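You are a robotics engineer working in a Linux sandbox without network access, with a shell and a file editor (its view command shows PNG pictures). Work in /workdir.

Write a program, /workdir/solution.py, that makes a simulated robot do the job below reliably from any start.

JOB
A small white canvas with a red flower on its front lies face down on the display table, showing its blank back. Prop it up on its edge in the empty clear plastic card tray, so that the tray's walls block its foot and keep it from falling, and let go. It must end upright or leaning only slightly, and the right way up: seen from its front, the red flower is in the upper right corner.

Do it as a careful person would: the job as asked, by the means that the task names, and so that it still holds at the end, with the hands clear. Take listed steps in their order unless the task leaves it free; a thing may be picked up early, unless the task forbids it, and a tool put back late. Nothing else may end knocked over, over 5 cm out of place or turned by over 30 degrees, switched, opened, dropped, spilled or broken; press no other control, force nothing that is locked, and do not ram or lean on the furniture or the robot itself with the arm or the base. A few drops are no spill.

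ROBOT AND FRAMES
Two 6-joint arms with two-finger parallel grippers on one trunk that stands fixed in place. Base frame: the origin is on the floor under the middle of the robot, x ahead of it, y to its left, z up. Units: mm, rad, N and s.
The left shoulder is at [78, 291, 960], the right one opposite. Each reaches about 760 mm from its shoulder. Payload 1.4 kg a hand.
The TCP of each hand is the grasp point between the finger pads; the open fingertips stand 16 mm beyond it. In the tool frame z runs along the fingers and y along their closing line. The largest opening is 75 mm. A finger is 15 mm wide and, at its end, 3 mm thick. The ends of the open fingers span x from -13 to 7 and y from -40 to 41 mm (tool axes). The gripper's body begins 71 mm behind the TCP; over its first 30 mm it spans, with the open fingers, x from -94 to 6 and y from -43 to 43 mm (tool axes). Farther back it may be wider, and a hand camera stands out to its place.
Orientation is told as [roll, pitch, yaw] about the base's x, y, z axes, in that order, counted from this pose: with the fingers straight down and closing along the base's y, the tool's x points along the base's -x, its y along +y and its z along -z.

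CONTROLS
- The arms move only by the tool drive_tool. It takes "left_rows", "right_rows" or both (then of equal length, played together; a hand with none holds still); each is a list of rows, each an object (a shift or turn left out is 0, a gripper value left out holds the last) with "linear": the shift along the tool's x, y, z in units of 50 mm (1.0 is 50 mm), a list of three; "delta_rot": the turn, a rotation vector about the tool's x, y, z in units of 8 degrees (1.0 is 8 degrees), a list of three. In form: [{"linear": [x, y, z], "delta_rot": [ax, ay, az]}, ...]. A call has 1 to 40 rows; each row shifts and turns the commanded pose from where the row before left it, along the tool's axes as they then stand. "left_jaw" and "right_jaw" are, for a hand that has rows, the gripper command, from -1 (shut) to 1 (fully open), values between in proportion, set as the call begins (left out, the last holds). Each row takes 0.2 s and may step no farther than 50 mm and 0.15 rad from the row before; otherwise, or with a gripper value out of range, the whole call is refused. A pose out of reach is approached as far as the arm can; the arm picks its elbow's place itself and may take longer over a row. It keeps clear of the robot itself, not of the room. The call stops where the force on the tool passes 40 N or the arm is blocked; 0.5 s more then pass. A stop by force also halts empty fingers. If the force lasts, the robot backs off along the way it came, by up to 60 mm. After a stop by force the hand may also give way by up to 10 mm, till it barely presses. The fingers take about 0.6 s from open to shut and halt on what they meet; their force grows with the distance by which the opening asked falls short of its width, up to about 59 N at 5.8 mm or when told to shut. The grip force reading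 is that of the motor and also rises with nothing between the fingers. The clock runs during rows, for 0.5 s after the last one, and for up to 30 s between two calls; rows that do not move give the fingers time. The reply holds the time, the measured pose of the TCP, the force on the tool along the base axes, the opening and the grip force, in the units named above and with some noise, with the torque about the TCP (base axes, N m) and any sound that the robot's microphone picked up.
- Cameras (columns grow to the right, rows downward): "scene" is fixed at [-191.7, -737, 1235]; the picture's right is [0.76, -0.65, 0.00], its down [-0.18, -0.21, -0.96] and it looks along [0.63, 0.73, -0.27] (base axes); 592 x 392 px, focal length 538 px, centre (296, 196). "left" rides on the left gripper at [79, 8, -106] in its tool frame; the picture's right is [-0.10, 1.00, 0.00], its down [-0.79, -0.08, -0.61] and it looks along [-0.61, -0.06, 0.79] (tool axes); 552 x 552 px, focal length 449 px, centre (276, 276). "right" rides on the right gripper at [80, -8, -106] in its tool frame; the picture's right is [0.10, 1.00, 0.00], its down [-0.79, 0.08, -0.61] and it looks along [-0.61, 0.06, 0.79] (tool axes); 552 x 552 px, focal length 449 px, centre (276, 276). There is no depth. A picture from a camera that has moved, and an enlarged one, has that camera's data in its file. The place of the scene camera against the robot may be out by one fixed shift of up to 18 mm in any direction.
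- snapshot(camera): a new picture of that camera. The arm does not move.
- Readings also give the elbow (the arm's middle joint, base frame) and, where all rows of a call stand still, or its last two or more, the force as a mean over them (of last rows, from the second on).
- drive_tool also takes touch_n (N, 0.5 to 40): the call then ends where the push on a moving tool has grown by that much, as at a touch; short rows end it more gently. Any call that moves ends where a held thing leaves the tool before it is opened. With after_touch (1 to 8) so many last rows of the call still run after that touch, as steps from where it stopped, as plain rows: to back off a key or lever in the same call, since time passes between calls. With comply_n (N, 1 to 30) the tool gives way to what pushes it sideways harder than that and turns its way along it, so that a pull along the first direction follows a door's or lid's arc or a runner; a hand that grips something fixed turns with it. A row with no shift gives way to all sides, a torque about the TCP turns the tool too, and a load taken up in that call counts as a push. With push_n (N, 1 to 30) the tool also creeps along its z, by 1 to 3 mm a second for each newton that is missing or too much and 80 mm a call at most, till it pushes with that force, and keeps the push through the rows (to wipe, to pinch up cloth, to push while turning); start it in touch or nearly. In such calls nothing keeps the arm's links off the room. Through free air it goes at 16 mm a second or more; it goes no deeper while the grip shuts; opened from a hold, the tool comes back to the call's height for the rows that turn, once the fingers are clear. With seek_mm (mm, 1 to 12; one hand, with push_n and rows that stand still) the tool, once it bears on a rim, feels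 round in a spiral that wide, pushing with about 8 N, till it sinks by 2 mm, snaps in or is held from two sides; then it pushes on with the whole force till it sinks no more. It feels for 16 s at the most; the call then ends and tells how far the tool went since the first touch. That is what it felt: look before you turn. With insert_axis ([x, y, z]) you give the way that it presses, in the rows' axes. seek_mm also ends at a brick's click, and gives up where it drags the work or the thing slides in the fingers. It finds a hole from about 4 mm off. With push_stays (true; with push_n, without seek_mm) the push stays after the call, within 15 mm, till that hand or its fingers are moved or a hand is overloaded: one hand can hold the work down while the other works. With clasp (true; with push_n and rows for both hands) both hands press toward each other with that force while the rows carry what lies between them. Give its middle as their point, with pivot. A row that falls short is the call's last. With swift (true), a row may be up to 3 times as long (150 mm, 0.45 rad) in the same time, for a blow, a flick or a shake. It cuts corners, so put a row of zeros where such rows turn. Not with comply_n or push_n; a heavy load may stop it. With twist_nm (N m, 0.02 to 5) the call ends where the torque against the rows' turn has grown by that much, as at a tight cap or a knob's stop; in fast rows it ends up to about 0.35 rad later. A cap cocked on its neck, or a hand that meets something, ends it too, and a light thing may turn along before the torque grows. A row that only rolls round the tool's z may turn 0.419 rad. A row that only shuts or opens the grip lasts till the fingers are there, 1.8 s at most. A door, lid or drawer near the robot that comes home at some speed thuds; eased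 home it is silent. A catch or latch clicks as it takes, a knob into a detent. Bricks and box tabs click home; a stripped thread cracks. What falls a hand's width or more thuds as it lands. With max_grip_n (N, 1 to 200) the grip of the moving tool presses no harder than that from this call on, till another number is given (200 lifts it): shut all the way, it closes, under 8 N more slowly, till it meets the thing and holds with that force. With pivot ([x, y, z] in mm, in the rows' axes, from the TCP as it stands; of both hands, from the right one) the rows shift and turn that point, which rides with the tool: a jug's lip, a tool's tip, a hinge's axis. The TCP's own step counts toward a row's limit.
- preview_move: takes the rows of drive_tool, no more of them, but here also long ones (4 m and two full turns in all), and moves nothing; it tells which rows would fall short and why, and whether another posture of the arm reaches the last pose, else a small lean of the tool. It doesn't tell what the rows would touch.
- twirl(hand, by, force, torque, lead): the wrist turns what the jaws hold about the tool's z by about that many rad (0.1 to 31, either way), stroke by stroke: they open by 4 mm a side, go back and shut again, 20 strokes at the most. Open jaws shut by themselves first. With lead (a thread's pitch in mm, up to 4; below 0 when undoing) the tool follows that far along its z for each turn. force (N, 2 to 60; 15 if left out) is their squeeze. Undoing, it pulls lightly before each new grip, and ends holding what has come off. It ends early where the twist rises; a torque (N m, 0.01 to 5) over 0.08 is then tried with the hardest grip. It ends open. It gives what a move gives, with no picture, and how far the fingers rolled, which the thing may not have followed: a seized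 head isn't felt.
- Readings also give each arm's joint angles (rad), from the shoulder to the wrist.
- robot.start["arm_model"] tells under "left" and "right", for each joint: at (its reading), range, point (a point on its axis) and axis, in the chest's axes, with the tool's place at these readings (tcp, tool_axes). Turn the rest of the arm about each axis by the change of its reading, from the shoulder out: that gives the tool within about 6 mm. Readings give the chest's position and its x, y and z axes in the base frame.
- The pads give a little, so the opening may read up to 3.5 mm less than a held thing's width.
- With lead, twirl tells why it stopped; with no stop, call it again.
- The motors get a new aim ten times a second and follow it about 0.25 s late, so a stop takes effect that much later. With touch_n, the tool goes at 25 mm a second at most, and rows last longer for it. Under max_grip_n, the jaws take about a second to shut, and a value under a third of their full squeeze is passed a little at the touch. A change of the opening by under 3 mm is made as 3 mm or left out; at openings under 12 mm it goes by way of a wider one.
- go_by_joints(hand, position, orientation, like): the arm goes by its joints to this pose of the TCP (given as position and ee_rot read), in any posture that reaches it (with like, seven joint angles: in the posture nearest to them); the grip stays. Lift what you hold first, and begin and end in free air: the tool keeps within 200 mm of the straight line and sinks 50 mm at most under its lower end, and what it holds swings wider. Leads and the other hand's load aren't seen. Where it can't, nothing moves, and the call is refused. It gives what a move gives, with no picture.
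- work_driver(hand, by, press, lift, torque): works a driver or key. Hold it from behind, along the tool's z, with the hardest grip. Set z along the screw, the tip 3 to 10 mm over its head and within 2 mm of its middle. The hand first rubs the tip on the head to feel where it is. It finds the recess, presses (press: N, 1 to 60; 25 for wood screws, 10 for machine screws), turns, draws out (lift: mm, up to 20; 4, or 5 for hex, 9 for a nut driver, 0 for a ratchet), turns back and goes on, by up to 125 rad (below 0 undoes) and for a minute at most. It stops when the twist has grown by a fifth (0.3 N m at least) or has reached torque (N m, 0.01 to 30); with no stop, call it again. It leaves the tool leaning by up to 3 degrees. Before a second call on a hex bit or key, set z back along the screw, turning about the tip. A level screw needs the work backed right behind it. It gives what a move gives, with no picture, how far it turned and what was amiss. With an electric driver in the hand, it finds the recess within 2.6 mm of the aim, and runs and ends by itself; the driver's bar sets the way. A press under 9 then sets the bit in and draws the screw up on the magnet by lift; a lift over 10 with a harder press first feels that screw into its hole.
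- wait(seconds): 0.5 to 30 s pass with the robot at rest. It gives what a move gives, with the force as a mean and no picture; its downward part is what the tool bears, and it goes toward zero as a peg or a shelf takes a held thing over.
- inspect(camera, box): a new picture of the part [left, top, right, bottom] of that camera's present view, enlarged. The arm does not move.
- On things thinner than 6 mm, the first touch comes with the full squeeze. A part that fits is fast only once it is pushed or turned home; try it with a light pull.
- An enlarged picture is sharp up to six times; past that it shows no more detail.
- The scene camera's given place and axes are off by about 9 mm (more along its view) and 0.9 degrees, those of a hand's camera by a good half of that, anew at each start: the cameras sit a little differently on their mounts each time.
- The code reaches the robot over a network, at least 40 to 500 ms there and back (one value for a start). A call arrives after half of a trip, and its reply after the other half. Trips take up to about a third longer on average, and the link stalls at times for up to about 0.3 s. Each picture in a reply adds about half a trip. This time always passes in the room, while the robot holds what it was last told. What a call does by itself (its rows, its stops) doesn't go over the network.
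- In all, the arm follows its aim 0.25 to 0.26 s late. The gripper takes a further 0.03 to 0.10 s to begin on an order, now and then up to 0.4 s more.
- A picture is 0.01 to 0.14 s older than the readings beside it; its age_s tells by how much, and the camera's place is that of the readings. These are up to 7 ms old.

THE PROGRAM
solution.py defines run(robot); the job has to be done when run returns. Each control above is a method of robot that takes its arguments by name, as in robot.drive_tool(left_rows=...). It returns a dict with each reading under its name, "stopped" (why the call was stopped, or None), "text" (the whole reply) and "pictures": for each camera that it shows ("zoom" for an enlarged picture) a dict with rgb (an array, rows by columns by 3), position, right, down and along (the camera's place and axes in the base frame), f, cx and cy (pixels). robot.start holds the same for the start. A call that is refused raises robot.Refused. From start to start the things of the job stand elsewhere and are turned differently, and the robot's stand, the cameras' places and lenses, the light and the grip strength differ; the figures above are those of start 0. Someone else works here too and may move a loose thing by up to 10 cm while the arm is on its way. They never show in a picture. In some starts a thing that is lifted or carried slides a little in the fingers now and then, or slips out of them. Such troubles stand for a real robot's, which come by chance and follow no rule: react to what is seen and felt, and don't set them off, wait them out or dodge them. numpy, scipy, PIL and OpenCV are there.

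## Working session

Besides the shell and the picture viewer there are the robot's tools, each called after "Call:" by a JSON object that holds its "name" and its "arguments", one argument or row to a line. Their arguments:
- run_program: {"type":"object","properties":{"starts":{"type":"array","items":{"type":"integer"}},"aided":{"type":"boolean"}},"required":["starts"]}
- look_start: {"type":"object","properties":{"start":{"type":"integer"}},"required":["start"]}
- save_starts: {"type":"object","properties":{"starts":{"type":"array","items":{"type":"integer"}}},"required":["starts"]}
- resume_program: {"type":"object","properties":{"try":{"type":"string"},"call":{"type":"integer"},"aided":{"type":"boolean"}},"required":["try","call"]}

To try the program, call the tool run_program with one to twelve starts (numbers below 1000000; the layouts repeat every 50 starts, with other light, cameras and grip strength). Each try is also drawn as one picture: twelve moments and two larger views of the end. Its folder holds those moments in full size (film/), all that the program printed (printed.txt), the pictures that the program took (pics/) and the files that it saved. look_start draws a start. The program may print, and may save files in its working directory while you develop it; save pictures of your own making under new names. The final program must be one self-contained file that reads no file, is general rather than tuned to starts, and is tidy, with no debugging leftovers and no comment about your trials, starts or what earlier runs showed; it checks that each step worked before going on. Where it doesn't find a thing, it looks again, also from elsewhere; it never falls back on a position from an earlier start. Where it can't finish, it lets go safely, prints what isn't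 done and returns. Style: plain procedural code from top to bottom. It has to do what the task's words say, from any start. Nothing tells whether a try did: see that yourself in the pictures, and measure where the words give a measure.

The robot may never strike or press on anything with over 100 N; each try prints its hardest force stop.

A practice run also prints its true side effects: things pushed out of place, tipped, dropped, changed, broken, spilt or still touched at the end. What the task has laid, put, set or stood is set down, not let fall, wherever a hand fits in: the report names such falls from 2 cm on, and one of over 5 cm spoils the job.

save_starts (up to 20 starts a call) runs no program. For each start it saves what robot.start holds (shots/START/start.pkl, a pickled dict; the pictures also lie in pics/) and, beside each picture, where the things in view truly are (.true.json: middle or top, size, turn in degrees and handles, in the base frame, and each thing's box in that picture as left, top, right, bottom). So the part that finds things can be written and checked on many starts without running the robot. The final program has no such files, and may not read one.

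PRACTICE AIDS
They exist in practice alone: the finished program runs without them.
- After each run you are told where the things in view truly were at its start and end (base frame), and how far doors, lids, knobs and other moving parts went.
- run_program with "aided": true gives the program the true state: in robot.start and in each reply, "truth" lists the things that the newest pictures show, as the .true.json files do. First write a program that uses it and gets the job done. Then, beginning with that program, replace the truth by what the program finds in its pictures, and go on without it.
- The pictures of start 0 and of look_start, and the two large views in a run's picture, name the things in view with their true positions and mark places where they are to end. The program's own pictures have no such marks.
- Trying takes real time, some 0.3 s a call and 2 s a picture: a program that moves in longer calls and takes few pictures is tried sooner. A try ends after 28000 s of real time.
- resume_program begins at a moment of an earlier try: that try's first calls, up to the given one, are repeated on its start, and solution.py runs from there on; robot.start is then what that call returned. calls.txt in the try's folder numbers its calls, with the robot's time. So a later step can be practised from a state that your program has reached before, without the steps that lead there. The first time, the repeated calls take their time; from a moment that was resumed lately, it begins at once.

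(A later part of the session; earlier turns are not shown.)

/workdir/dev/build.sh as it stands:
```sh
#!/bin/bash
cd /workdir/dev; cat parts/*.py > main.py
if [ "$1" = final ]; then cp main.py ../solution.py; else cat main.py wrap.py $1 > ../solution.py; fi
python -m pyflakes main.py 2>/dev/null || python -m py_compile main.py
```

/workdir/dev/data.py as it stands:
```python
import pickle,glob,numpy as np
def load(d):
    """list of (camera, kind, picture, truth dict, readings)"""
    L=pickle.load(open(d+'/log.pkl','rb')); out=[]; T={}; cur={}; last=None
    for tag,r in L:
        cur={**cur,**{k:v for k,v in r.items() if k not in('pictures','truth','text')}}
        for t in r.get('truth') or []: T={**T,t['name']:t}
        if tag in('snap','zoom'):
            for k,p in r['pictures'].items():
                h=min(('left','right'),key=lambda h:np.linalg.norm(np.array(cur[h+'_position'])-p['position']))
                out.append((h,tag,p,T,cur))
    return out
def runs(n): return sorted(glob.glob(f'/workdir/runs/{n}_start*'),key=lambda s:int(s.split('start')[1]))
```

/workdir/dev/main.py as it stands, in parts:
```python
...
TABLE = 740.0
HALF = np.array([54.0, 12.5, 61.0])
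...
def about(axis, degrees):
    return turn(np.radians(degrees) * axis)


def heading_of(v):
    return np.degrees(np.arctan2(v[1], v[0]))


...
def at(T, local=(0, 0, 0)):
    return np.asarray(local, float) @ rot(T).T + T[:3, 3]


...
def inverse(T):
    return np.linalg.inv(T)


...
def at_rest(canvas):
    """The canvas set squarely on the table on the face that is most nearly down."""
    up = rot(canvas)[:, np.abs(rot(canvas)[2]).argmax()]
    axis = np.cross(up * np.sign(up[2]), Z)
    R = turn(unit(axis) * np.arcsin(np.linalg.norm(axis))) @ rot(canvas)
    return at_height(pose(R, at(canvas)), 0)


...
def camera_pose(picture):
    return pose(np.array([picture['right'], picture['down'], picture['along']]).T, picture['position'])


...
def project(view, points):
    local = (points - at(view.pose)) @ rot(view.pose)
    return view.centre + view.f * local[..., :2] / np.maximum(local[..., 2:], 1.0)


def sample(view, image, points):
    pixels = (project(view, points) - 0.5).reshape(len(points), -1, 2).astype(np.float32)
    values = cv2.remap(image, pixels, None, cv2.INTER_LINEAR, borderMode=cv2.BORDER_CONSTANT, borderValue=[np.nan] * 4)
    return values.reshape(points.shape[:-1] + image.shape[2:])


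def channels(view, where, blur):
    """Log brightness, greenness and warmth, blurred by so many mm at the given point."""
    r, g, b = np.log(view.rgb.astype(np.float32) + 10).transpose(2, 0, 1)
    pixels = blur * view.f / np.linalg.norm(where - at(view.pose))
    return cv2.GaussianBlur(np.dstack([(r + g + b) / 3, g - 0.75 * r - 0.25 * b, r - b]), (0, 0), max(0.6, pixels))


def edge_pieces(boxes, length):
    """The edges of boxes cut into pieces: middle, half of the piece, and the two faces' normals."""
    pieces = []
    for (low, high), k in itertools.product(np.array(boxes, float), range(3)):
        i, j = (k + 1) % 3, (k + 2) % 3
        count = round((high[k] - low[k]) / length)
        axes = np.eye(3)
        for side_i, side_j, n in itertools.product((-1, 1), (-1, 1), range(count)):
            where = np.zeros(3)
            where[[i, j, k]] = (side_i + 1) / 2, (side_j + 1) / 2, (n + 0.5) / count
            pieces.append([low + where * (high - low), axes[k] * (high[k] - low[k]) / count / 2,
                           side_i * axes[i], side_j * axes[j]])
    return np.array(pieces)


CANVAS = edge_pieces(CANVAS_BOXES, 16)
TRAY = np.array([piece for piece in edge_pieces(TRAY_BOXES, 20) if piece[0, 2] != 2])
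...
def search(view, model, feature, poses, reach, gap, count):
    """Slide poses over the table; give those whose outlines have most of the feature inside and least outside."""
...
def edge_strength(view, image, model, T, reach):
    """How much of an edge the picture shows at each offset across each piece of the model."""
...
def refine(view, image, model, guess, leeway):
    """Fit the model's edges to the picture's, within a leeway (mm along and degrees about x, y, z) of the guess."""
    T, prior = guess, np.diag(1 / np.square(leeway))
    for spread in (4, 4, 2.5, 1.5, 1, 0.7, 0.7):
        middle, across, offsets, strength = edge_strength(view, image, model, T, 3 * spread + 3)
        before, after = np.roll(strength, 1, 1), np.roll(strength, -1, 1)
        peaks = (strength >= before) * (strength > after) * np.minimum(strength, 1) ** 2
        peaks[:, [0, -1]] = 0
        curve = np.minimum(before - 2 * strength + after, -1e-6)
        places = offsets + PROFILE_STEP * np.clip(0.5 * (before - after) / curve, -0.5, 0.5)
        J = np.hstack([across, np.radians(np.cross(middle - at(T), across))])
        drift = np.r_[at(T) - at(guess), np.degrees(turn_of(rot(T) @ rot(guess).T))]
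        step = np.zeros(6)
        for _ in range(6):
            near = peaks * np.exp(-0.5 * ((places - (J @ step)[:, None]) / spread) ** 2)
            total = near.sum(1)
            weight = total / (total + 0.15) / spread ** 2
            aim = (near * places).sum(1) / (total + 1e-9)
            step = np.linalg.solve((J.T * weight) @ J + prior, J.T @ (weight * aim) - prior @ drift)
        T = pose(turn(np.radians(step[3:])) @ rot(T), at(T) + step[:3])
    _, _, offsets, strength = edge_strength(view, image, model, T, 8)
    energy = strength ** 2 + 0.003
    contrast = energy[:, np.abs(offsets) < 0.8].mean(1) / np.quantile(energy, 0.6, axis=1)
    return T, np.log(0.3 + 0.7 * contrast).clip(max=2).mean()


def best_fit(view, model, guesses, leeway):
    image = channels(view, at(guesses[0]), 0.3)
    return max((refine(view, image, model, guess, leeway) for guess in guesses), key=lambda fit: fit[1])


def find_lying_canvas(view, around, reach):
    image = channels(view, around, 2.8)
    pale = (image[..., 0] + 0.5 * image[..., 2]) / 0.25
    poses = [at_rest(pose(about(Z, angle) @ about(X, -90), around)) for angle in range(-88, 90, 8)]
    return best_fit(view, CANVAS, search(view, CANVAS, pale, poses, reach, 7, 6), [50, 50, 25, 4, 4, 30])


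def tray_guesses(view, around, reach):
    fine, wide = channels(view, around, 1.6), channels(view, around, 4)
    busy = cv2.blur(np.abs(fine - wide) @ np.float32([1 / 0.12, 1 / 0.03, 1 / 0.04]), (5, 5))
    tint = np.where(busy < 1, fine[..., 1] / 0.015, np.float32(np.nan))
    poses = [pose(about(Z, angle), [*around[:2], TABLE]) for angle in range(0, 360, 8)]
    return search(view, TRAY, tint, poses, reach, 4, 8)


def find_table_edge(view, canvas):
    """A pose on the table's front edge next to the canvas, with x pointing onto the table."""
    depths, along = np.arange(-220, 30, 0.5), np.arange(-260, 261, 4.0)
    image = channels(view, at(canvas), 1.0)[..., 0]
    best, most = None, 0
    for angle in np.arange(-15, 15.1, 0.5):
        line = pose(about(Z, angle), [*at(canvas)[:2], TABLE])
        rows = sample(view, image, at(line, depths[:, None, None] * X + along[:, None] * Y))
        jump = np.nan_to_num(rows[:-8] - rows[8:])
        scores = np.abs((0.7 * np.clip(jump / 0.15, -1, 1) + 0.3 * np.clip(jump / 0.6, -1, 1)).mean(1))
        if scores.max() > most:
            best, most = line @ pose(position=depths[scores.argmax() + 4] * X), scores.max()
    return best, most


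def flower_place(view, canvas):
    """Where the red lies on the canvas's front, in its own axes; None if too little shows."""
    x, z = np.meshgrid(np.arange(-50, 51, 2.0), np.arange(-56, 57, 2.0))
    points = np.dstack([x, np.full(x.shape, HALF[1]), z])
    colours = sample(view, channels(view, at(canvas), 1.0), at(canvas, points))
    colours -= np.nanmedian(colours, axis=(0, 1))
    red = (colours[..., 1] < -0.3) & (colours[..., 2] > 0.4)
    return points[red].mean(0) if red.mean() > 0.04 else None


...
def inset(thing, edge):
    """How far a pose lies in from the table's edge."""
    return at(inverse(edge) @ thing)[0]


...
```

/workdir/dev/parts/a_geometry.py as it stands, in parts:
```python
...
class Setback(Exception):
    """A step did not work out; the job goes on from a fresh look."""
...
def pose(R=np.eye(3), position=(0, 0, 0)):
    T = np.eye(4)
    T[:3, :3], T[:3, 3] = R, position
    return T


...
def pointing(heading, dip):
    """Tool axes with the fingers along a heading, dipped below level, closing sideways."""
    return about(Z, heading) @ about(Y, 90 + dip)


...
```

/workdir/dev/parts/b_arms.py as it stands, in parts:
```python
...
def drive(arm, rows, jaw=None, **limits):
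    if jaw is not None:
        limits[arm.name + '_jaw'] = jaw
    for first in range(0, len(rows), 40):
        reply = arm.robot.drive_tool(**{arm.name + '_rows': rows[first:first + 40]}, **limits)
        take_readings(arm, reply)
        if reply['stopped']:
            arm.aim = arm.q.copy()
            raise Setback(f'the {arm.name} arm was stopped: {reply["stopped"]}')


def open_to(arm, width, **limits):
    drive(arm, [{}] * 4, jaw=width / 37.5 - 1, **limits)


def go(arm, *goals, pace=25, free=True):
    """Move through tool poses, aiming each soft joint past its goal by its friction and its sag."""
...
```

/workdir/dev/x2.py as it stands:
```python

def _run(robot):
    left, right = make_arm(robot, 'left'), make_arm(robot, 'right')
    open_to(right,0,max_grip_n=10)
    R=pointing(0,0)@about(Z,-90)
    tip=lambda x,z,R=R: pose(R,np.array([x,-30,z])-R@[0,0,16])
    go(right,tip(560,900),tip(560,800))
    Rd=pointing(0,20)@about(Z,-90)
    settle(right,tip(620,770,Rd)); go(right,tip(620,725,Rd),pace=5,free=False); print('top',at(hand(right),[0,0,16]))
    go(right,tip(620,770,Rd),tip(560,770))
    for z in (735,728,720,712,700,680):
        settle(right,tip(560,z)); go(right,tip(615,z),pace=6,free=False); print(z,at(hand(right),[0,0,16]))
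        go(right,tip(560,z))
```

```bash
cd /workdir; cut -c1-150 runs/018_start25/trace.txt | head -24
```

```text
  1   5.8  jaw r 0 -> 0.0  C=[642, 81, 752] y-180.0 t90
  2  10.6  go r [544. -30. 800.] err [ 0.  33.5 88.3] 34.2deg spare 7 w0.0  C=[642, 81, 752] y-180.0 t90
  3  12.2  go r [605.  -30.  775.5] err [-18.3  53.1  59. ] 32.8deg spare 23 w0.0  C=[642, 81, 752] y-180.0 t90
  4  13.5  go r [605.  -30.  775.5] err [-41.3  42.7  34.1] 32.8deg spare 23 w0.0  C=[642, 81, 752] y-180.0 t90
  5  14.5  go r [605.  -30.  775.5] err [-41.1  40.1  32.6] 32.8deg spare 23 w0.0  C=[642, 81, 752] y-180.0 t90
  6  15.5  go r [605.  -30.  775.5] err [-42.4  41.7  32.2] 32.7deg spare 23 w0.0  C=[642, 81, 752] y-180.0 t90
  7  16.5  go r [605.  -30.  775.5] err [-41.4  40.9  32.4] 32.7deg spare 23 w0.0  C=[642, 81, 752] y-180.0 t90
  8  19.5  go r [605.  -30.  730.5] err [-53.8  62.5  61.3] 32.5deg spare 21 w0.0  C=[642, 81, 752] y-180.0 t90
  9  21.5  go r [544. -30. 770.] err [-36.3  34.4  62.3] 33.3deg spare 6 w0.0  C=[642, 81, 752] y-180.0 t90
 10  22.6  go r [544. -30. 735.] err [-30.   44.1  87.3] 32.6deg spare 5 w0.0  C=[642, 81, 752] y-180.0 t90
 11  23.6  go r [544. -30. 735.] err [-28.2  39.8  82.6] 32.6deg spare 5 w0.0  C=[642, 81, 752] y-180.0 t90
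 12  24.6  go r [544. -30. 735.] err [-26.5  37.7  82.8] 32.6deg spare 5 w0.0  C=[642, 81, 752] y-180.0 t90
 13  25.6  go r [544. -30. 735.] err [-26.5  37.7  82.8] 32.6deg spare 5 w0.0  C=[642, 81, 752] y-180.0 t90
 14  26.6  go r [544. -30. 735.] err [-26.1  38.1  83.5] 32.6deg spare 5 w0.0  C=[642, 81, 752] y-180.0 t90
 15  29.6  go r [599. -30. 735.] err [-31.8  42.6  63.1] 32.4deg spare 15 w0.0  C=[642, 81, 752] y-180.0 t90
 16  31.1  go r [544. -30. 735.] err [-27.2  38.7  73.8] 32.4deg spare 5 w0.0  C=[642, 81, 752] y-180.0 t90
 17  32.1  go r [544. -30. 728.] err [-27.4  38.4  80.7] 32.5deg spare 5 w0.0  C=[642, 81, 752] y-180.0 t90
 18  33.1  go r [544. -30. 728.] err [-27.4  38.4  80.7] 32.5deg spare 5 w0.0  C=[642, 81, 752] y-180.0 t90
 19  34.1  go r [544. -30. 728.] err [-27.4  38.4  80.7] 32.5deg spare 5 w0.0  C=[642, 81, 752] y-180.0 t90
 20  35.1  go r [544. -30. 728.] err [-27.4  38.1  80.8] 32.5deg spare 5 w0.0  C=[642, 81, 752] y-180.0 t90
 21  36.1  go r [544. -30. 728.] err [-27.4  38.1  80.8] 32.6deg spare 5 w0.0  C=[642, 81, 752] y-180.0 t90
 22  39.1  go r [599. -30. 728.] err [-34.4  44.7  62.8] 32.4deg spare 15 w0.0  C=[642, 81, 752] y-180.0 t90
 23  40.5  go r [544. -30. 728.] err [-29.3  39.7  75.1] 32.4deg spare 5 w0.0  C=[642, 81, 752] y-180.0 t90
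 24  41.5  go r [544. -30. 720.] err [-29.4  40.9  84. ] 32.5deg spare 5 w0.0  C=[642, 81, 752] y-180.0 t90
```

View /workdir/runs/018_start25/film.png

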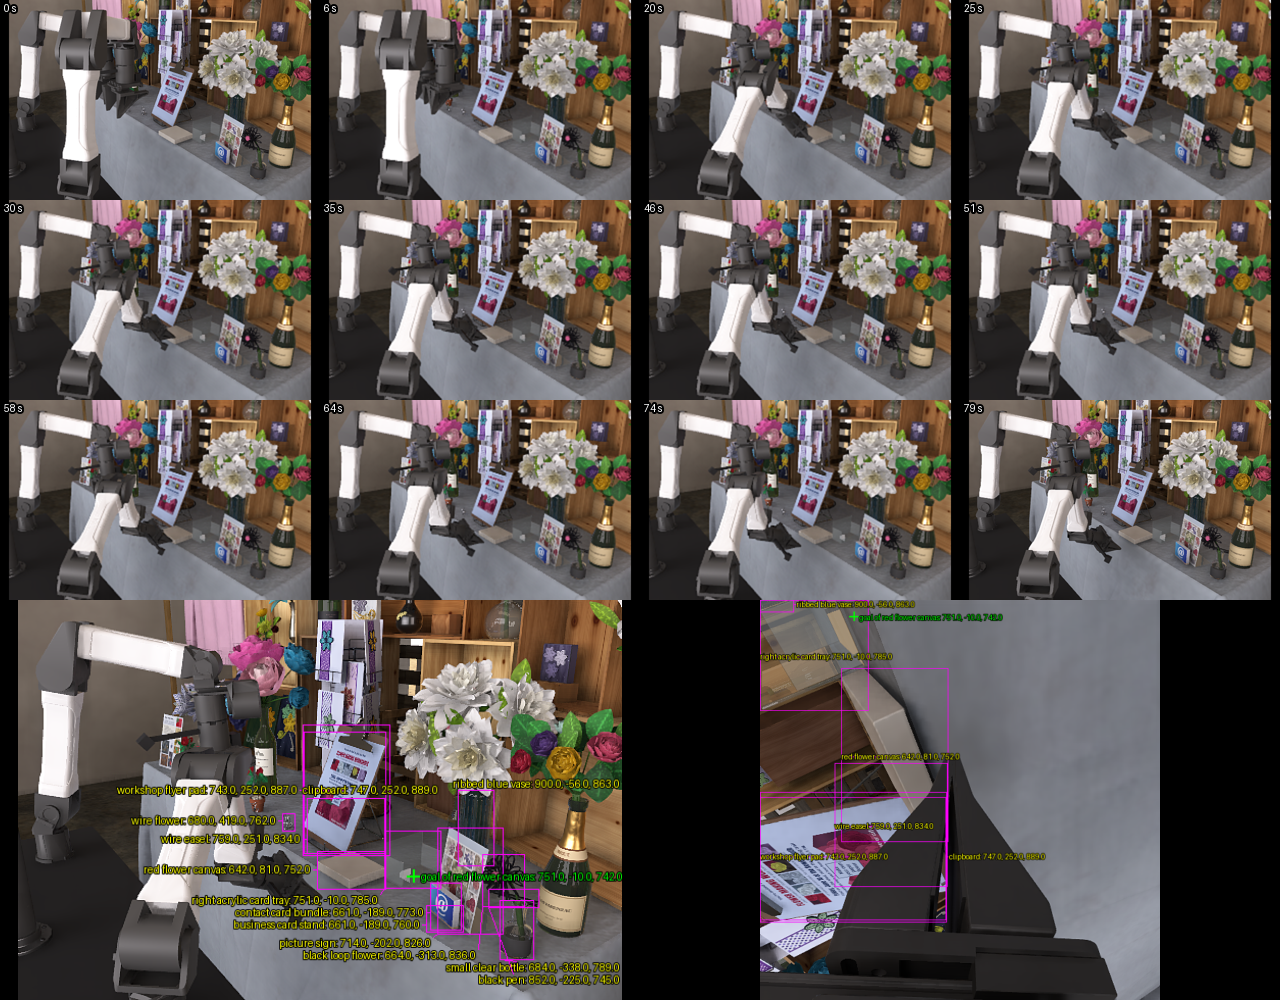

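```bash
cd /workdir; python - <<'E'
import pickle
L=pickle.load(open('runs/018_start25/log.pkl','rb'))
print(L[1][3]['text']); print([k for k in L[1][3]])
import collections
K=collections.Counter()
for r in ('012_start1','018_start25','013_start1'):
    try: L=pickle.load(open(f'runs/{r}/log.pkl','rb'))
    except Exception as e: print(e); continue
    for e in L:
        if e[0]=='drive': K.update(e[3].keys())
print({k:v for k,v in K.items() if v<200})
E
```

```text
time: 10.6
left_position: [304.4, 131.1, 986.0]
left_ee_rot: [0.003, 0.012, -0.003]
left_wrist_force: [0.6, 1.1, -0.3]
left_wrist_torque: [-0.01, -0.02, 0.0]
left_width: 75.0
left_gripper_force: 0.2
left_joint angles: [0.529, 0.251, 0.0, 1.52, 1.384, 1.567, 0.525]
left_elbow: [134.1, 257.1, 1215.9]
right_position: [543.7, 4.1, 888.7]
right_ee_rot: [-1.129, -0.408, 1.559]
right_wrist_force: [0.2, 0.3, 2.3]
right_wrist_torque: [-0.03, 0.05, 0.06]
right_width: 0.0
right_gripper_force: 0.1
right_joint angles: [0.761, 0.723, 0.0, 1.74, -0.419, 2.107, -0.869]
right_elbow: [201.0, -165.9, 1158.0]
right hand out of reach, approached as far as the arm can: row 21 (row 21: the arm would meet the other arm; short by 4.0 mm and 0.052 rad)
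right joints allow a turn about the tool's z of: [2.967, 0.0]
chest position: [0.0, -0.1, 960.0]
chest axes: [[1.0, 0.0, 0.0], [0.0, 1.0, 0.0], [0.0, 0.0, 1.0]]
['stopped', 'text', 'time', 'left_position', 'left_ee_rot', 'left_wrist_force', 'left_wrist_torque', 'left_width', 'left_gripper_force', 'left_joint angles', 'left_elbow', 'right_position', 'right_ee_rot', 'right_wrist_force', 'right_wrist_torque', 'right_width', 'right_gripper_force', 'right_joint angles', 'right_elbow', 'right hand out of reach, approached as far as the arm can', "right joints allow a turn about the tool's z of", 'chest position', 'chest axes']
{"left joints allow a turn about the tool's z of": 27, 'left_mean force': 35, 'right_mean force': 35, 'stopped in row 5 (right hand)': 1, 'right hand out of reach, approached as far as the arm can': 1}
```

```bash
cd /workdir/dev && python - <<'E'
s=open('parts/b_arms.py').read()
s=s.replace('''        if reply['stopped']:
            arm.aim = arm.q.copy()
            raise Setback(f'the {arm.name} arm was stopped: {reply["stopped"]}')
''','''        if reply['stopped'] or 'out of reach' in reply['text']:
            arm.aim = arm.q.copy()
            raise Setback(reply['stopped'] or f'the {arm.name} arm fell short')
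''')
open('parts/b_arms.py','w').write(s)
s=open('x2.py').read()
s=s.replace("    open_to(right,0","    go(left,pose(pointing(0,70),[380,360,1000]))\n    open_to(right,0")
open('x2.py','w').write(s)
E
./build.sh x2.py
```

```text
(no output)
```

Call:
{"name": "run_program", "arguments": {
  "starts": [25],
  "aided": true
}}

```text
start 25: the program ran to its end; ended at 63 s after 30 calls; force stops 1, the hardest at 40 N; side effects: none; picture: runs/019_start25/film.png
truly, at the start (base frame, mm): red flower canvas middle [642.0, 81.0, 752.0], turned -180.0 degrees; right card tray top [751.0, -10.0, 742.0], turned 1.0 degrees
truly, at the end (base frame, mm): red flower canvas middle [642.0, 81.0, 752.0], turned -180.0 degrees; right card tray top [751.0, -10.0, 742.0], turned 1.0 degrees; business card stand middle [661.0, -189.0, 760.0], turned -104.0 degrees; contact card bundle middle [661.0, -189.0, 773.0], turned -104.0 degrees; right acrylic card tray middle [751.0, -10.0, 785.0], turned 1.0 degrees; picture sign middle [714.0, -202.0, 826.0], turned -104.0 degrees; small clear bottle middle [684.0, -338.0, 789.0], turned -90.0 degrees; black loop flower middle [664.0, -313.0, 836.0], turned -89.0 degrees; black pen middle [852.0, -225.0, 745.0], turned -72.0 degrees; wire easel middle [759.0, 251.0, 834.0], turned -95.0 degrees; ribbed blue vase middle [900.0, -56.0, 863.0], turned -90.0 degrees; wire flower middle [630.0, 516.0, 771.0], turned -102.0 degrees; wire flower middle [680.0, 419.0, 762.0], turned -90.0 degrees; workshop flyer pad middle [743.0, 252.0, 887.0], turned -95.0 degrees; clipboard middle [747.0, 252.0, 889.0], turned -95.0 degrees; clipboard clip middle [788.0, 249.0, 1015.0], turned to -1.1 degrees (shut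 -3.0, open 25.0)
truly, parts that move: clipboard clip turns from -3 (shut) to 25 (open) degrees: -1.1 at the start, -1.1 to -1.1 on the way, -1.1 at the end
top [624.3 -26.3 746.7]
735 [597.1 -30.2 735.6]
728 [596.8 -25.6 734.5]
720 [581.  -32.8 717.2]
712 [579.4 -31.9 709.7]
700 [577.  -27.1 698.7]
FAILED Setback('stopped in row 12 (right hand): the force on the tool passed its limit at 40 N (the readings are from after the stop); the commanded pose is now the measured one')
```

```bash
cd /workdir; python - <<'E'
import json
T={}
for c in ['scene','left','right']:
    for t in json.load(open(f'shots/35/pics/000_{c}.true.json'))['things']: T[t['name']]=t
for k,t in T.items(): print(k,t.get('centre') or t.get('top'),t.get('size'),t.get('yaw'),t.get('tilt'))
import pickle,sys
sys.path.insert(0,'dev')
from data import *
D=load('runs/011_start37'); T=D[-1][3]
print()
for k,t in T.items(): print(k,t.get('centre') or t.get('top'),t.get('size'),t.get('yaw'),t.get('tilt'))
E
```

```text
red flower canvas [592.0, 81.0, 752.0] [108.0, 25.0, 122.0] -180.0 90
right card tray [701.0, -10.0, 742.0] [110.0, 54.0] 1.0 None
black loop flower [614.0, -313.0, 836.0] [82.0, 64.0, 179.0] -89.0 3
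contact card bundle [611.0, -189.0, 773.0] [78.0, 14.0, 62.0] -104.0 0
workshop flyer pad [693.0, 252.0, 887.0] [216.0, 1.0, 279.0] -95.0 23
clipboard [697.0, 252.0, 889.0] [225.0, 3.0, 315.0] -95.0 23
picture sign [664.0, -202.0, 826.0] [128.0, 77.0, 171.0] -104.0 0
business card stand [611.0, -189.0, 760.0] [90.0, 24.0, 40.0] -104.0 0
clipboard clip [738.0, 249.0, 1015.0] None None None
wire easel [709.0, 251.0, 834.0] [94.0, 191.0, 189.0] -95.0 0
wire flower [630.0, 419.0, 762.0] [51.0, 42.0, 44.0] -90.0 0
small clear bottle [634.0, -338.0, 789.0] [52.0, 52.0, 98.0] -90.0 0

red flower canvas [592.0, 31.0, 752.0] [108.0, 25.0, 122.0] -180.0 90
right card tray [701.0, -60.0, 742.0] [110.0, 54.0] 1.0 None
contact card bundle [611.0, -239.0, 773.0] [78.0, 14.0, 62.0] -104.0 0
black loop flower [614.0, -363.0, 836.0] [82.0, 64.0, 179.0] -89.0 3
picture sign [664.0, -252.0, 826.0] [128.0, 77.0, 171.0] -104.0 0
business card stand [611.0, -239.0, 760.0] [90.0, 24.0, 40.0] -104.0 0
workshop flyer pad [693.0, 202.0, 887.0] [216.0, 1.0, 279.0] -95.0 23
clipboard [697.0, 202.0, 889.0] [225.0, 3.0, 315.0] -95.0 23
clipboard clip [738.0, 199.0, 1015.0] None None None
wire easel [709.0, 201.0, 834.0] [94.0, 191.0, 189.0] -95.0 0
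right acrylic card tray [701.0, -60.0, 785.0] [120.0, 62.0, 90.0] 1.0 0
white dahlia bouquet [838.0, -86.0, 988.0] [369.0, 244.0, 481.0] -90.0 0
wire flower [580.0, 466.0, 771.0] [51.0, 42.0, 63.0] -102.0 0
mixed rose bunch [773.0, -366.0, 955.0] [266.0, 143.0, 415.0] -90.0 0
ribbed blue vase [850.0, -106.0, 863.0] [69.0, 69.0, 247.0] -90.0 0
small clear bottle [634.0, -388.0, 789.0] [52.0, 52.0, 98.0] -90.0 0
pink flower card [849.0, 381.0, 1107.0] [127.0, 6.0, 172.0] -90.0 4
green flower card [825.0, 439.0, 1019.0] [127.0, 6.0, 172.0] -90.0 4
```

```bash
cd /workdir/dev && python - <<'E'
s=open('parts/c_vision.py').read()
s=s.replace('''def edge_pieces(''','''def without(view, image, canvas):
    """The image with the canvas blanked out, so that its edges are not taken for another thing's."""
    corners = at(canvas, (HALF + 2) * list(itertools.product((-1, 1), repeat=3)))
    outline = cv2.convexHull(project(view, corners).astype(np.int32))
    hidden = cv2.fillConvexPoly(np.zeros(image.shape[:2], np.uint8), outline, 1)
    image = image.copy()
    image[hidden > 0] = np.nan
    return image


def edge_pieces(''')
a=s.index('    _, _, offsets, strength = edge_strength(view, image, model, T, 8)')
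b=s.index('def flower_place')
s=s[:a]+'''    _, _, offsets, strength = edge_strength(view, image, model, T, 8)
    on_edge = np.abs(offsets) < 0.8
    energy = strength[strength[:, on_edge].any(1)] ** 2 + 0.003
    if len(energy) < 0.4 * len(strength):
        return T, 0.0
    contrast = energy[:, on_edge].mean(1) / np.quantile(energy, 0.6, axis=1)
    return T, np.log(0.3 + 0.7 * contrast).clip(max=2).mean() - 0.01 * drift @ prior @ drift


def best_fit(view, model, guesses, leeway, canvas=None):
    """The best fit from several guesses and its score: near 0 for none, 2 for clear edges all round."""
    image = channels(view, at(guesses[0]), 0.3)
    if canvas is not None:
        image = without(view, image, canvas)
    return max((refine(view, image, model, guess, leeway) for guess in guesses), key=lambda fit: fit[1])


def find_lying_canvas(view, around, reach):
    image = channels(view, around, 2.8)
    pale = (image[..., 0] + 0.5 * image[..., 2]) / 0.25
    poses = [at_rest(pose(about(Z, angle) @ about(X, -90), around)) for angle in range(-88, 90, 8)]
    guesses = search(view, CANVAS, pale, poses, reach, 7, 6)
    guesses += [guess @ pose(about(Y, 90 * np.sign(guess[1, 0] + 1e-6))) for guess in guesses]
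    return best_fit(view, CANVAS, guesses, [50, 50, 25, 4, 4, 30])


def tray_guesses(view, around, reach):
    fine, wide = channels(view, around, 1.6), channels(view, around, 4)
    busy = cv2.blur(np.abs(fine - wide) @ np.float32([1 / 0.12, 1 / 0.03, 1 / 0.04]), (5, 5))
    tint = np.where(busy < 1, fine[..., 1] / 0.015, np.float32(np.nan))
    poses = [pose(about(Z, angle), [*around[:2], TABLE]) for angle in range(0, 360, 8)]
    return search(view, TRAY, tint, poses, reach, 4, 8)


def find_table_edge(view, canvas):
    """A pose on the table's front edge next to the canvas, with x pointing onto the table, and its clearness."""
    depths, along = np.arange(-200, 10, 0.5), np.arange(-240, 240, 3.0)
    image = without(view, channels(view, at(canvas), 0.6), canvas)
    best, most = None, 0
    for angle in np.arange(-15, 15.1, 0.5):
        line = pose(about(Z, angle), [*at(canvas)[:2], TABLE])
        rows = sample(view, image, at(line, depths[:, None, None] * X + along[:, None] * Y))
        jump = np.nan_to_num(rows[:-6] - rows[6:]).reshape(len(depths) - 6, -1, 16, 3)
        size = np.linalg.norm(np.clip(jump / [0.06, 0.03, 0.03], -2, 2).mean(2), axis=2)
        scores = gaussian_filter1d((np.minimum(size, 1) + 0.2 * size).mean(1), 2)
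        if scores.max() > most:
            best, most = line @ pose(position=depths[scores.argmax() + 3] * X), scores.max()
    return best, most


'''+s[b:]
open('parts/c_vision.py','w').write(s)
E
./build.sh; cat > t6.py <<'E'
from main import *; import data,pickle,time
np.set_printoptions(precision=1,suppress=True,linewidth=200)
L=pickle.load(open('../runs/012_start1/log.pkl','rb'))
for e in L:
    if e[0]=='edge':
        c,s=find_lying_canvas(e[2],at(e[4]),120); ch=at_rest(c)@inverse(c); e[2].pose=ch@e[2].pose; c=at_rest(c)
        t=time.time(); E,k=find_table_edge(e[2],c); print(e[1],round(s,2),round(heading_of(c[:3,0]),1),'inset',round(inset(c,E),1),'true',e[5]['C']['centre'][0]-550.5,round(heading_of(E[:3,0]),1),round(k,2),round(time.time()-t,1))
for d in data.runs('011'):
    D=data.load(d); o=d[-4:]
    for i in (0,1):
        p=D[i][2]; v=SimpleNamespace(rgb=p['rgb'],pose=camera_pose(p),f=p['f'],centre=np.array([p['cx'],p['cy']]))
        c,s=find_lying_canvas(v,np.array([630,0,750.]),220); v.pose=at_rest(c)@inverse(c)@v.pose; c=at_rest(c)
        E,k=find_table_edge(v,c); o+=f' | {s:.2f} inset {inset(c,E):.1f} ang {heading_of(E[:3,0])-heading_of(c[:3,0]):.1f} {k:.2f}'
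    print(o)
E
python t6.py
```

```text
5 1.98 1.6 inset 43.0 true 42.5 1.5 0.62 0.3
20 2.0 1.5 inset 43.0 true 42.5 1.5 0.61 0.3
33 1.98 14.0 inset 3.5 true 2.5 1.0 0.53 0.3
art1 | 1.95 inset 42.5 ang -0.0 0.51 | 1.96 inset 43.0 ang -0.3 0.91
art2 | 1.93 inset 42.5 ang -0.2 0.70 | 1.97 inset 43.0 ang 0.1 1.01
art3 | 1.87 inset 42.5 ang -0.0 0.69 | 1.85 inset 42.5 ang 0.2 0.76
art4 | 1.88 inset 42.5 ang -0.1 0.75 | 1.96 inset 43.0 ang -0.1 1.02
art5 | 1.87 inset 43.0 ang -0.2 0.81 | 1.94 inset 43.0 ang 0.1 1.01
art7 | 1.90 inset 169.0 ang 14.3 0.54 | 1.99 inset 43.0 ang 0.1 0.94
rt11 | 1.86 inset 43.0 ang 0.1 0.73 | 1.87 inset 43.0 ang -0.1 0.82
rt16 | 1.91 inset 42.0 ang -0.2 0.52 | 1.94 inset 43.5 ang 0.2 0.99
rt21 | 1.90 inset 42.5 ang 0.0 0.57 | 1.88 inset 43.0 ang -0.2 0.87
rt25 | 1.96 inset 43.0 ang -0.2 0.65 | 1.96 inset 43.0 ang -0.2 0.98
rt33 | 1.85 inset 42.5 ang -0.4 0.72 | 1.88 inset 42.5 ang -0.3 0.92
rt37 | 1.86 inset 184.0 ang 16.4 0.66 | 1.83 inset 43.0 ang -0.6 0.75
```

```bash
cd /workdir/dev; ls; wc -l parts/*; cat parts/a_geometry.py parts/b_arms.py
```

```text
__pycache__
aik.py
base.py
build.sh
data.py
e1.py
e2.py
e3.py
e4.py
e5.py
e6.py
e7.py
f2.py
feas.py
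j1.py
kin.py
lays.py
main.py
mont.py
parts
show.py
t1.py
t2.py
t3.py
t4.py
t5.py
t6.py
v1.py
v2.py
v3.py
v4.py
v5.py
vis.py
wrap.py
x1.py
x2.py
  117 parts/a_geometry.py
  132 parts/b_arms.py
  207 parts/c_vision.py
  268 parts/d_job.py
  724 total
"""Stand the face-down flower canvas upright in the clear card tray.

The left hand draws the canvas part way over the table's edge and then watches with its camera.
The right hand takes the canvas by its faces, stands it up, takes it again from above and sets it
into the tray. Lengths are in mm. A pose is a 4 x 4 matrix. The canvas's axes are x along its
width, y out of its front and z to the top of the picture; the tray's are x along it and y
toward its tall wall.
"""
import itertools
from types import SimpleNamespace

import cv2
import numpy as np
from scipy.ndimage import gaussian_filter1d
from scipy.spatial.transform import Rotation

X, Y, Z = np.eye(3)
TABLE = 740.0
HALF = np.array([54.0, 12.5, 61.0])
CANVAS_BOXES = [[(-53.7, -12.3, -60.7), (53.7, 9.3, 60.7)]]
TRAY_FLOOR, TRAY_WALL = 2.5, 90.0
TRAY_BOXES = [[(-59.5, -30.5, 1.2), (59.5, 30.5, 1.2)],
              [(-59.5, 30, 2), (59.5, 30, 89.8)],
              [(-59.5, -30, 2), (59.5, -30, 21.5)],
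              [(-59, -28.5, 2), (-59, 28.5, 60)],
              [(59, -28.5, 2), (59, 28.5, 60)]]
FINGERTIP = np.array([7.0, 0.0, 16.0])
JOINTS = [0, 1, 3, 4, 5, 6]
JOINT_LAG = np.array([3.3, 13, 7.5, 7, 4.5, 4.5]) / 1000
PROFILE_STEP = 0.35


class Setback(Exception):
    """A step did not work out; the job goes on from a fresh look."""


# Geometry

def unit(v):
    return v / (np.linalg.norm(v, axis=-1, keepdims=True) + 1e-12)


def turn(vector):
    return cv2.Rodrigues(np.asarray(vector, float))[0]


def turn_of(R):
    return Rotation.from_matrix(R).as_rotvec()


def about(axis, degrees):
    return turn(np.radians(degrees) * axis)


def heading_of(v):
    return np.degrees(np.arctan2(v[1], v[0]))


def pose(R=np.eye(3), position=(0, 0, 0)):
    T = np.eye(4)
    T[:3, :3], T[:3, 3] = R, position
    return T


def rot(T):
    return T[:3, :3]


def at(T, local=(0, 0, 0)):
    return np.asarray(local, float) @ rot(T).T + T[:3, 3]


def moved(T, shift):
    return pose(rot(T), at(T) + shift)


def inverse(T):
    return np.linalg.inv(T)


def between(A, B, share):
    R = turn(share * turn_of(rot(B) @ rot(A).T)) @ rot(A)
    return pose(R, at(A) + share * (at(B) - at(A)))


def apart(A, B):
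    """Distance in mm and angle in degrees between two poses."""
    return np.linalg.norm(at(A) - at(B)), np.degrees(np.linalg.norm(turn_of(rot(A) @ rot(B).T)))


def close(A, B, mm, degrees):
    distance, angle = apart(A, B)
    return distance <= mm and angle <= degrees


def pointing(heading, dip):
    """Tool axes with the fingers along a heading, dipped below level, closing sideways."""
    return about(Z, heading) @ about(Y, 90 + dip)


def height(canvas):
    """How far the canvas's lowest corner is above the table."""
    return at(canvas)[2] - np.abs(rot(canvas)[2]) @ HALF - TABLE


def at_height(canvas, clearance):
    return moved(canvas, (clearance - height(canvas)) * Z)


def at_rest(canvas):
    """The canvas set squarely on the table on the face that is most nearly down."""
    up = rot(canvas)[:, np.abs(rot(canvas)[2]).argmax()]
    axis = np.cross(up * np.sign(up[2]), Z)
    R = turn(unit(axis) * np.arcsin(np.linalg.norm(axis))) @ rot(canvas)
    return at_height(pose(R, at(canvas)), 0)


# Arms

def make_arm(robot, name):
    start = robot.start
    model = {key: np.array(value, float) for key, value in start['arm_model'][name].items()}
    arm = SimpleNamespace(
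        robot=robot, name=name, chest=pose(np.array(start['chest axes']).T, start['chest position']),
        axes=unit(model['axis'][JOINTS]), points=model['point'][JOINTS], home=model['at'][JOINTS],
        limits=model['range'][JOINTS].T, tool=pose(model['tool_axes'].T, model['tcp']),
        sag=np.zeros(6), tilt=np.eye(3), offset=np.zeros(3))
    upper, fore = unit(np.diff(arm.points[1:4], axis=0))
    arm.straight = arm.home[2] - np.arccos(upper @ fore)
    take_readings(arm, start)
    arm.aim = arm.q.copy()
    arm.lens = start['pictures'][name]
    arm.camera = inverse(forward(arm, arm.q)[0]) @ camera_pose(arm.lens)
    return arm


def take_readings(arm, reply):
    arm.q = np.array(reply[arm.name + '_joint angles'], float)[JOINTS]
    arm.width = reply[arm.name + '_width']


def forward(arm, q):
    """The tool's pose by the motors at the joint angles q, and the joints' axes and places."""
    R, t = rot(arm.chest), at(arm.chest)
    axes, points = [], []
    for axis, point, change in zip(arm.axes, arm.points, q - arm.home):
        axes.append(R @ axis)
        points.append(R @ point + t)
        R = R @ turn(axis * change)
        t = points[-1] - R @ point
    return pose(R, t) @ arm.tool, np.array(axes), np.array(points)


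def hand(arm):
    """The tool's pose, corrected by what the cameras have shown."""
    T = forward(arm, arm.q)[0]
    return pose(arm.tilt @ rot(T), at(T) + arm.offset)


def correct(arm, true_hand):
    T = forward(arm, arm.q)[0]
    arm.tilt, arm.offset = rot(true_hand) @ rot(T).T, at(true_hand) - at(T)


def solve(arm, goal):
    """Joint angles for a tool pose, and the degrees to spare there (negative if out of reach)."""
    R, position = arm.tilt.T @ rot(goal), at(goal) - arm.offset
    lowest, highest = arm.limits.copy()
    lowest[2] = arm.straight + 0.2
    answers = []
    for q in (np.array([0.5, 1.0, 1.3, 0.0, 1.57, 0.0]), arm.q):
        for _ in range(40):
            T, axes, points = forward(arm, q)
            error = np.r_[(position - at(T)) / 200, turn_of(R @ rot(T).T)]
            J = np.hstack([np.cross(axes, at(T) - points) / 200, axes])
            step = np.linalg.solve(J @ J.T + 1e-3 * np.eye(6), J @ error)
            before, q = q, np.clip(q + step * min(1, 0.4 / (np.abs(step).max() + 1e-9)), lowest, highest)
            if np.abs(q - before).max() < 1e-4:
                break
        spare = np.minimum(q - lowest, highest - q) * [1, 1, 0.4, 1, 1, 1]
        answers.append((q, np.degrees(spare.min() - np.linalg.norm(error))))
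        if answers[-1][1] > -10:
            break
    return max(answers, key=lambda answer: answer[1])


def easiest(arm, options, poses_of, wanted=5):
    """The first option whose poses all leave the joints room, or else the best one in reach."""
    best, most = None, 0
    for option in options:
        spare = 90
        for goal in poses_of(option):
            spare = min(spare, solve(arm, goal)[1])
            if spare <= most:
                break
        if spare >= wanted:
            return option
        if spare > most:
            best, most = option, spare
    return best


def drive(arm, rows, jaw=None, **limits):
    if jaw is not None:
        limits[arm.name + '_jaw'] = jaw
    for first in range(0, len(rows), 40):
        reply = arm.robot.drive_tool(**{arm.name + '_rows': rows[first:first + 40]}, **limits)
        take_readings(arm, reply)
        if reply['stopped'] or 'out of reach' in reply['text']:
            arm.aim = arm.q.copy()
            raise Setback(reply['stopped'] or f'the {arm.name} arm fell short')


def open_to(arm, width, **limits):
    drive(arm, [{}] * 4, jaw=width / 37.5 - 1, **limits)


def go(arm, *goals, pace=25, free=True):
    """Move through tool poses, aiming each soft joint past its goal by its friction and its sag."""
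    rows, q = [], arm.q
    for goal in goals:
        wanted = solve(arm, goal)[0]
        way = np.sign(wanted - q) * (np.abs(wanted - q) > 0.2 * JOINT_LAG)
        aim = np.where(way, wanted + arm.sag + way * JOINT_LAG, arm.aim + (wanted - q))
        aim = np.clip(aim, *(arm.limits + [[0.01], [-0.01]]))
        count = 1
        while True:
            path = [forward(arm, angles)[0] for angles in np.linspace(arm.aim, aim, count + 1)]
            steps = [inverse(A) @ B for A, B in zip(path, path[1:])]
            if all(close(step, pose(), pace, min(0.3 * pace, 8)) for step in steps):
                break
            count += 1 + count // 4
        rows += [{'linear': (at(step) / 50).tolist(), 'delta_rot': (turn_of(rot(step)) / np.radians(8)).tolist()}
                 for step in steps]
        arm.aim, q = aim, wanted
    drive(arm, rows + [{}])
    if free:
        arm.sag = np.clip(arm.sag + 0.3 * np.abs(way) * (q - arm.q), -0.03, 0.03)


def settle(arm, *goals, pace=25, within=3.0):
    """Move, then repeat the last pose till the readings agree with it."""
    go(arm, *goals, pace=pace)
    for _ in range(4):
        if close(hand(arm), goals[-1], within, 1.2):
            break
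        go(arm, goals[-1], pace=pace)
```

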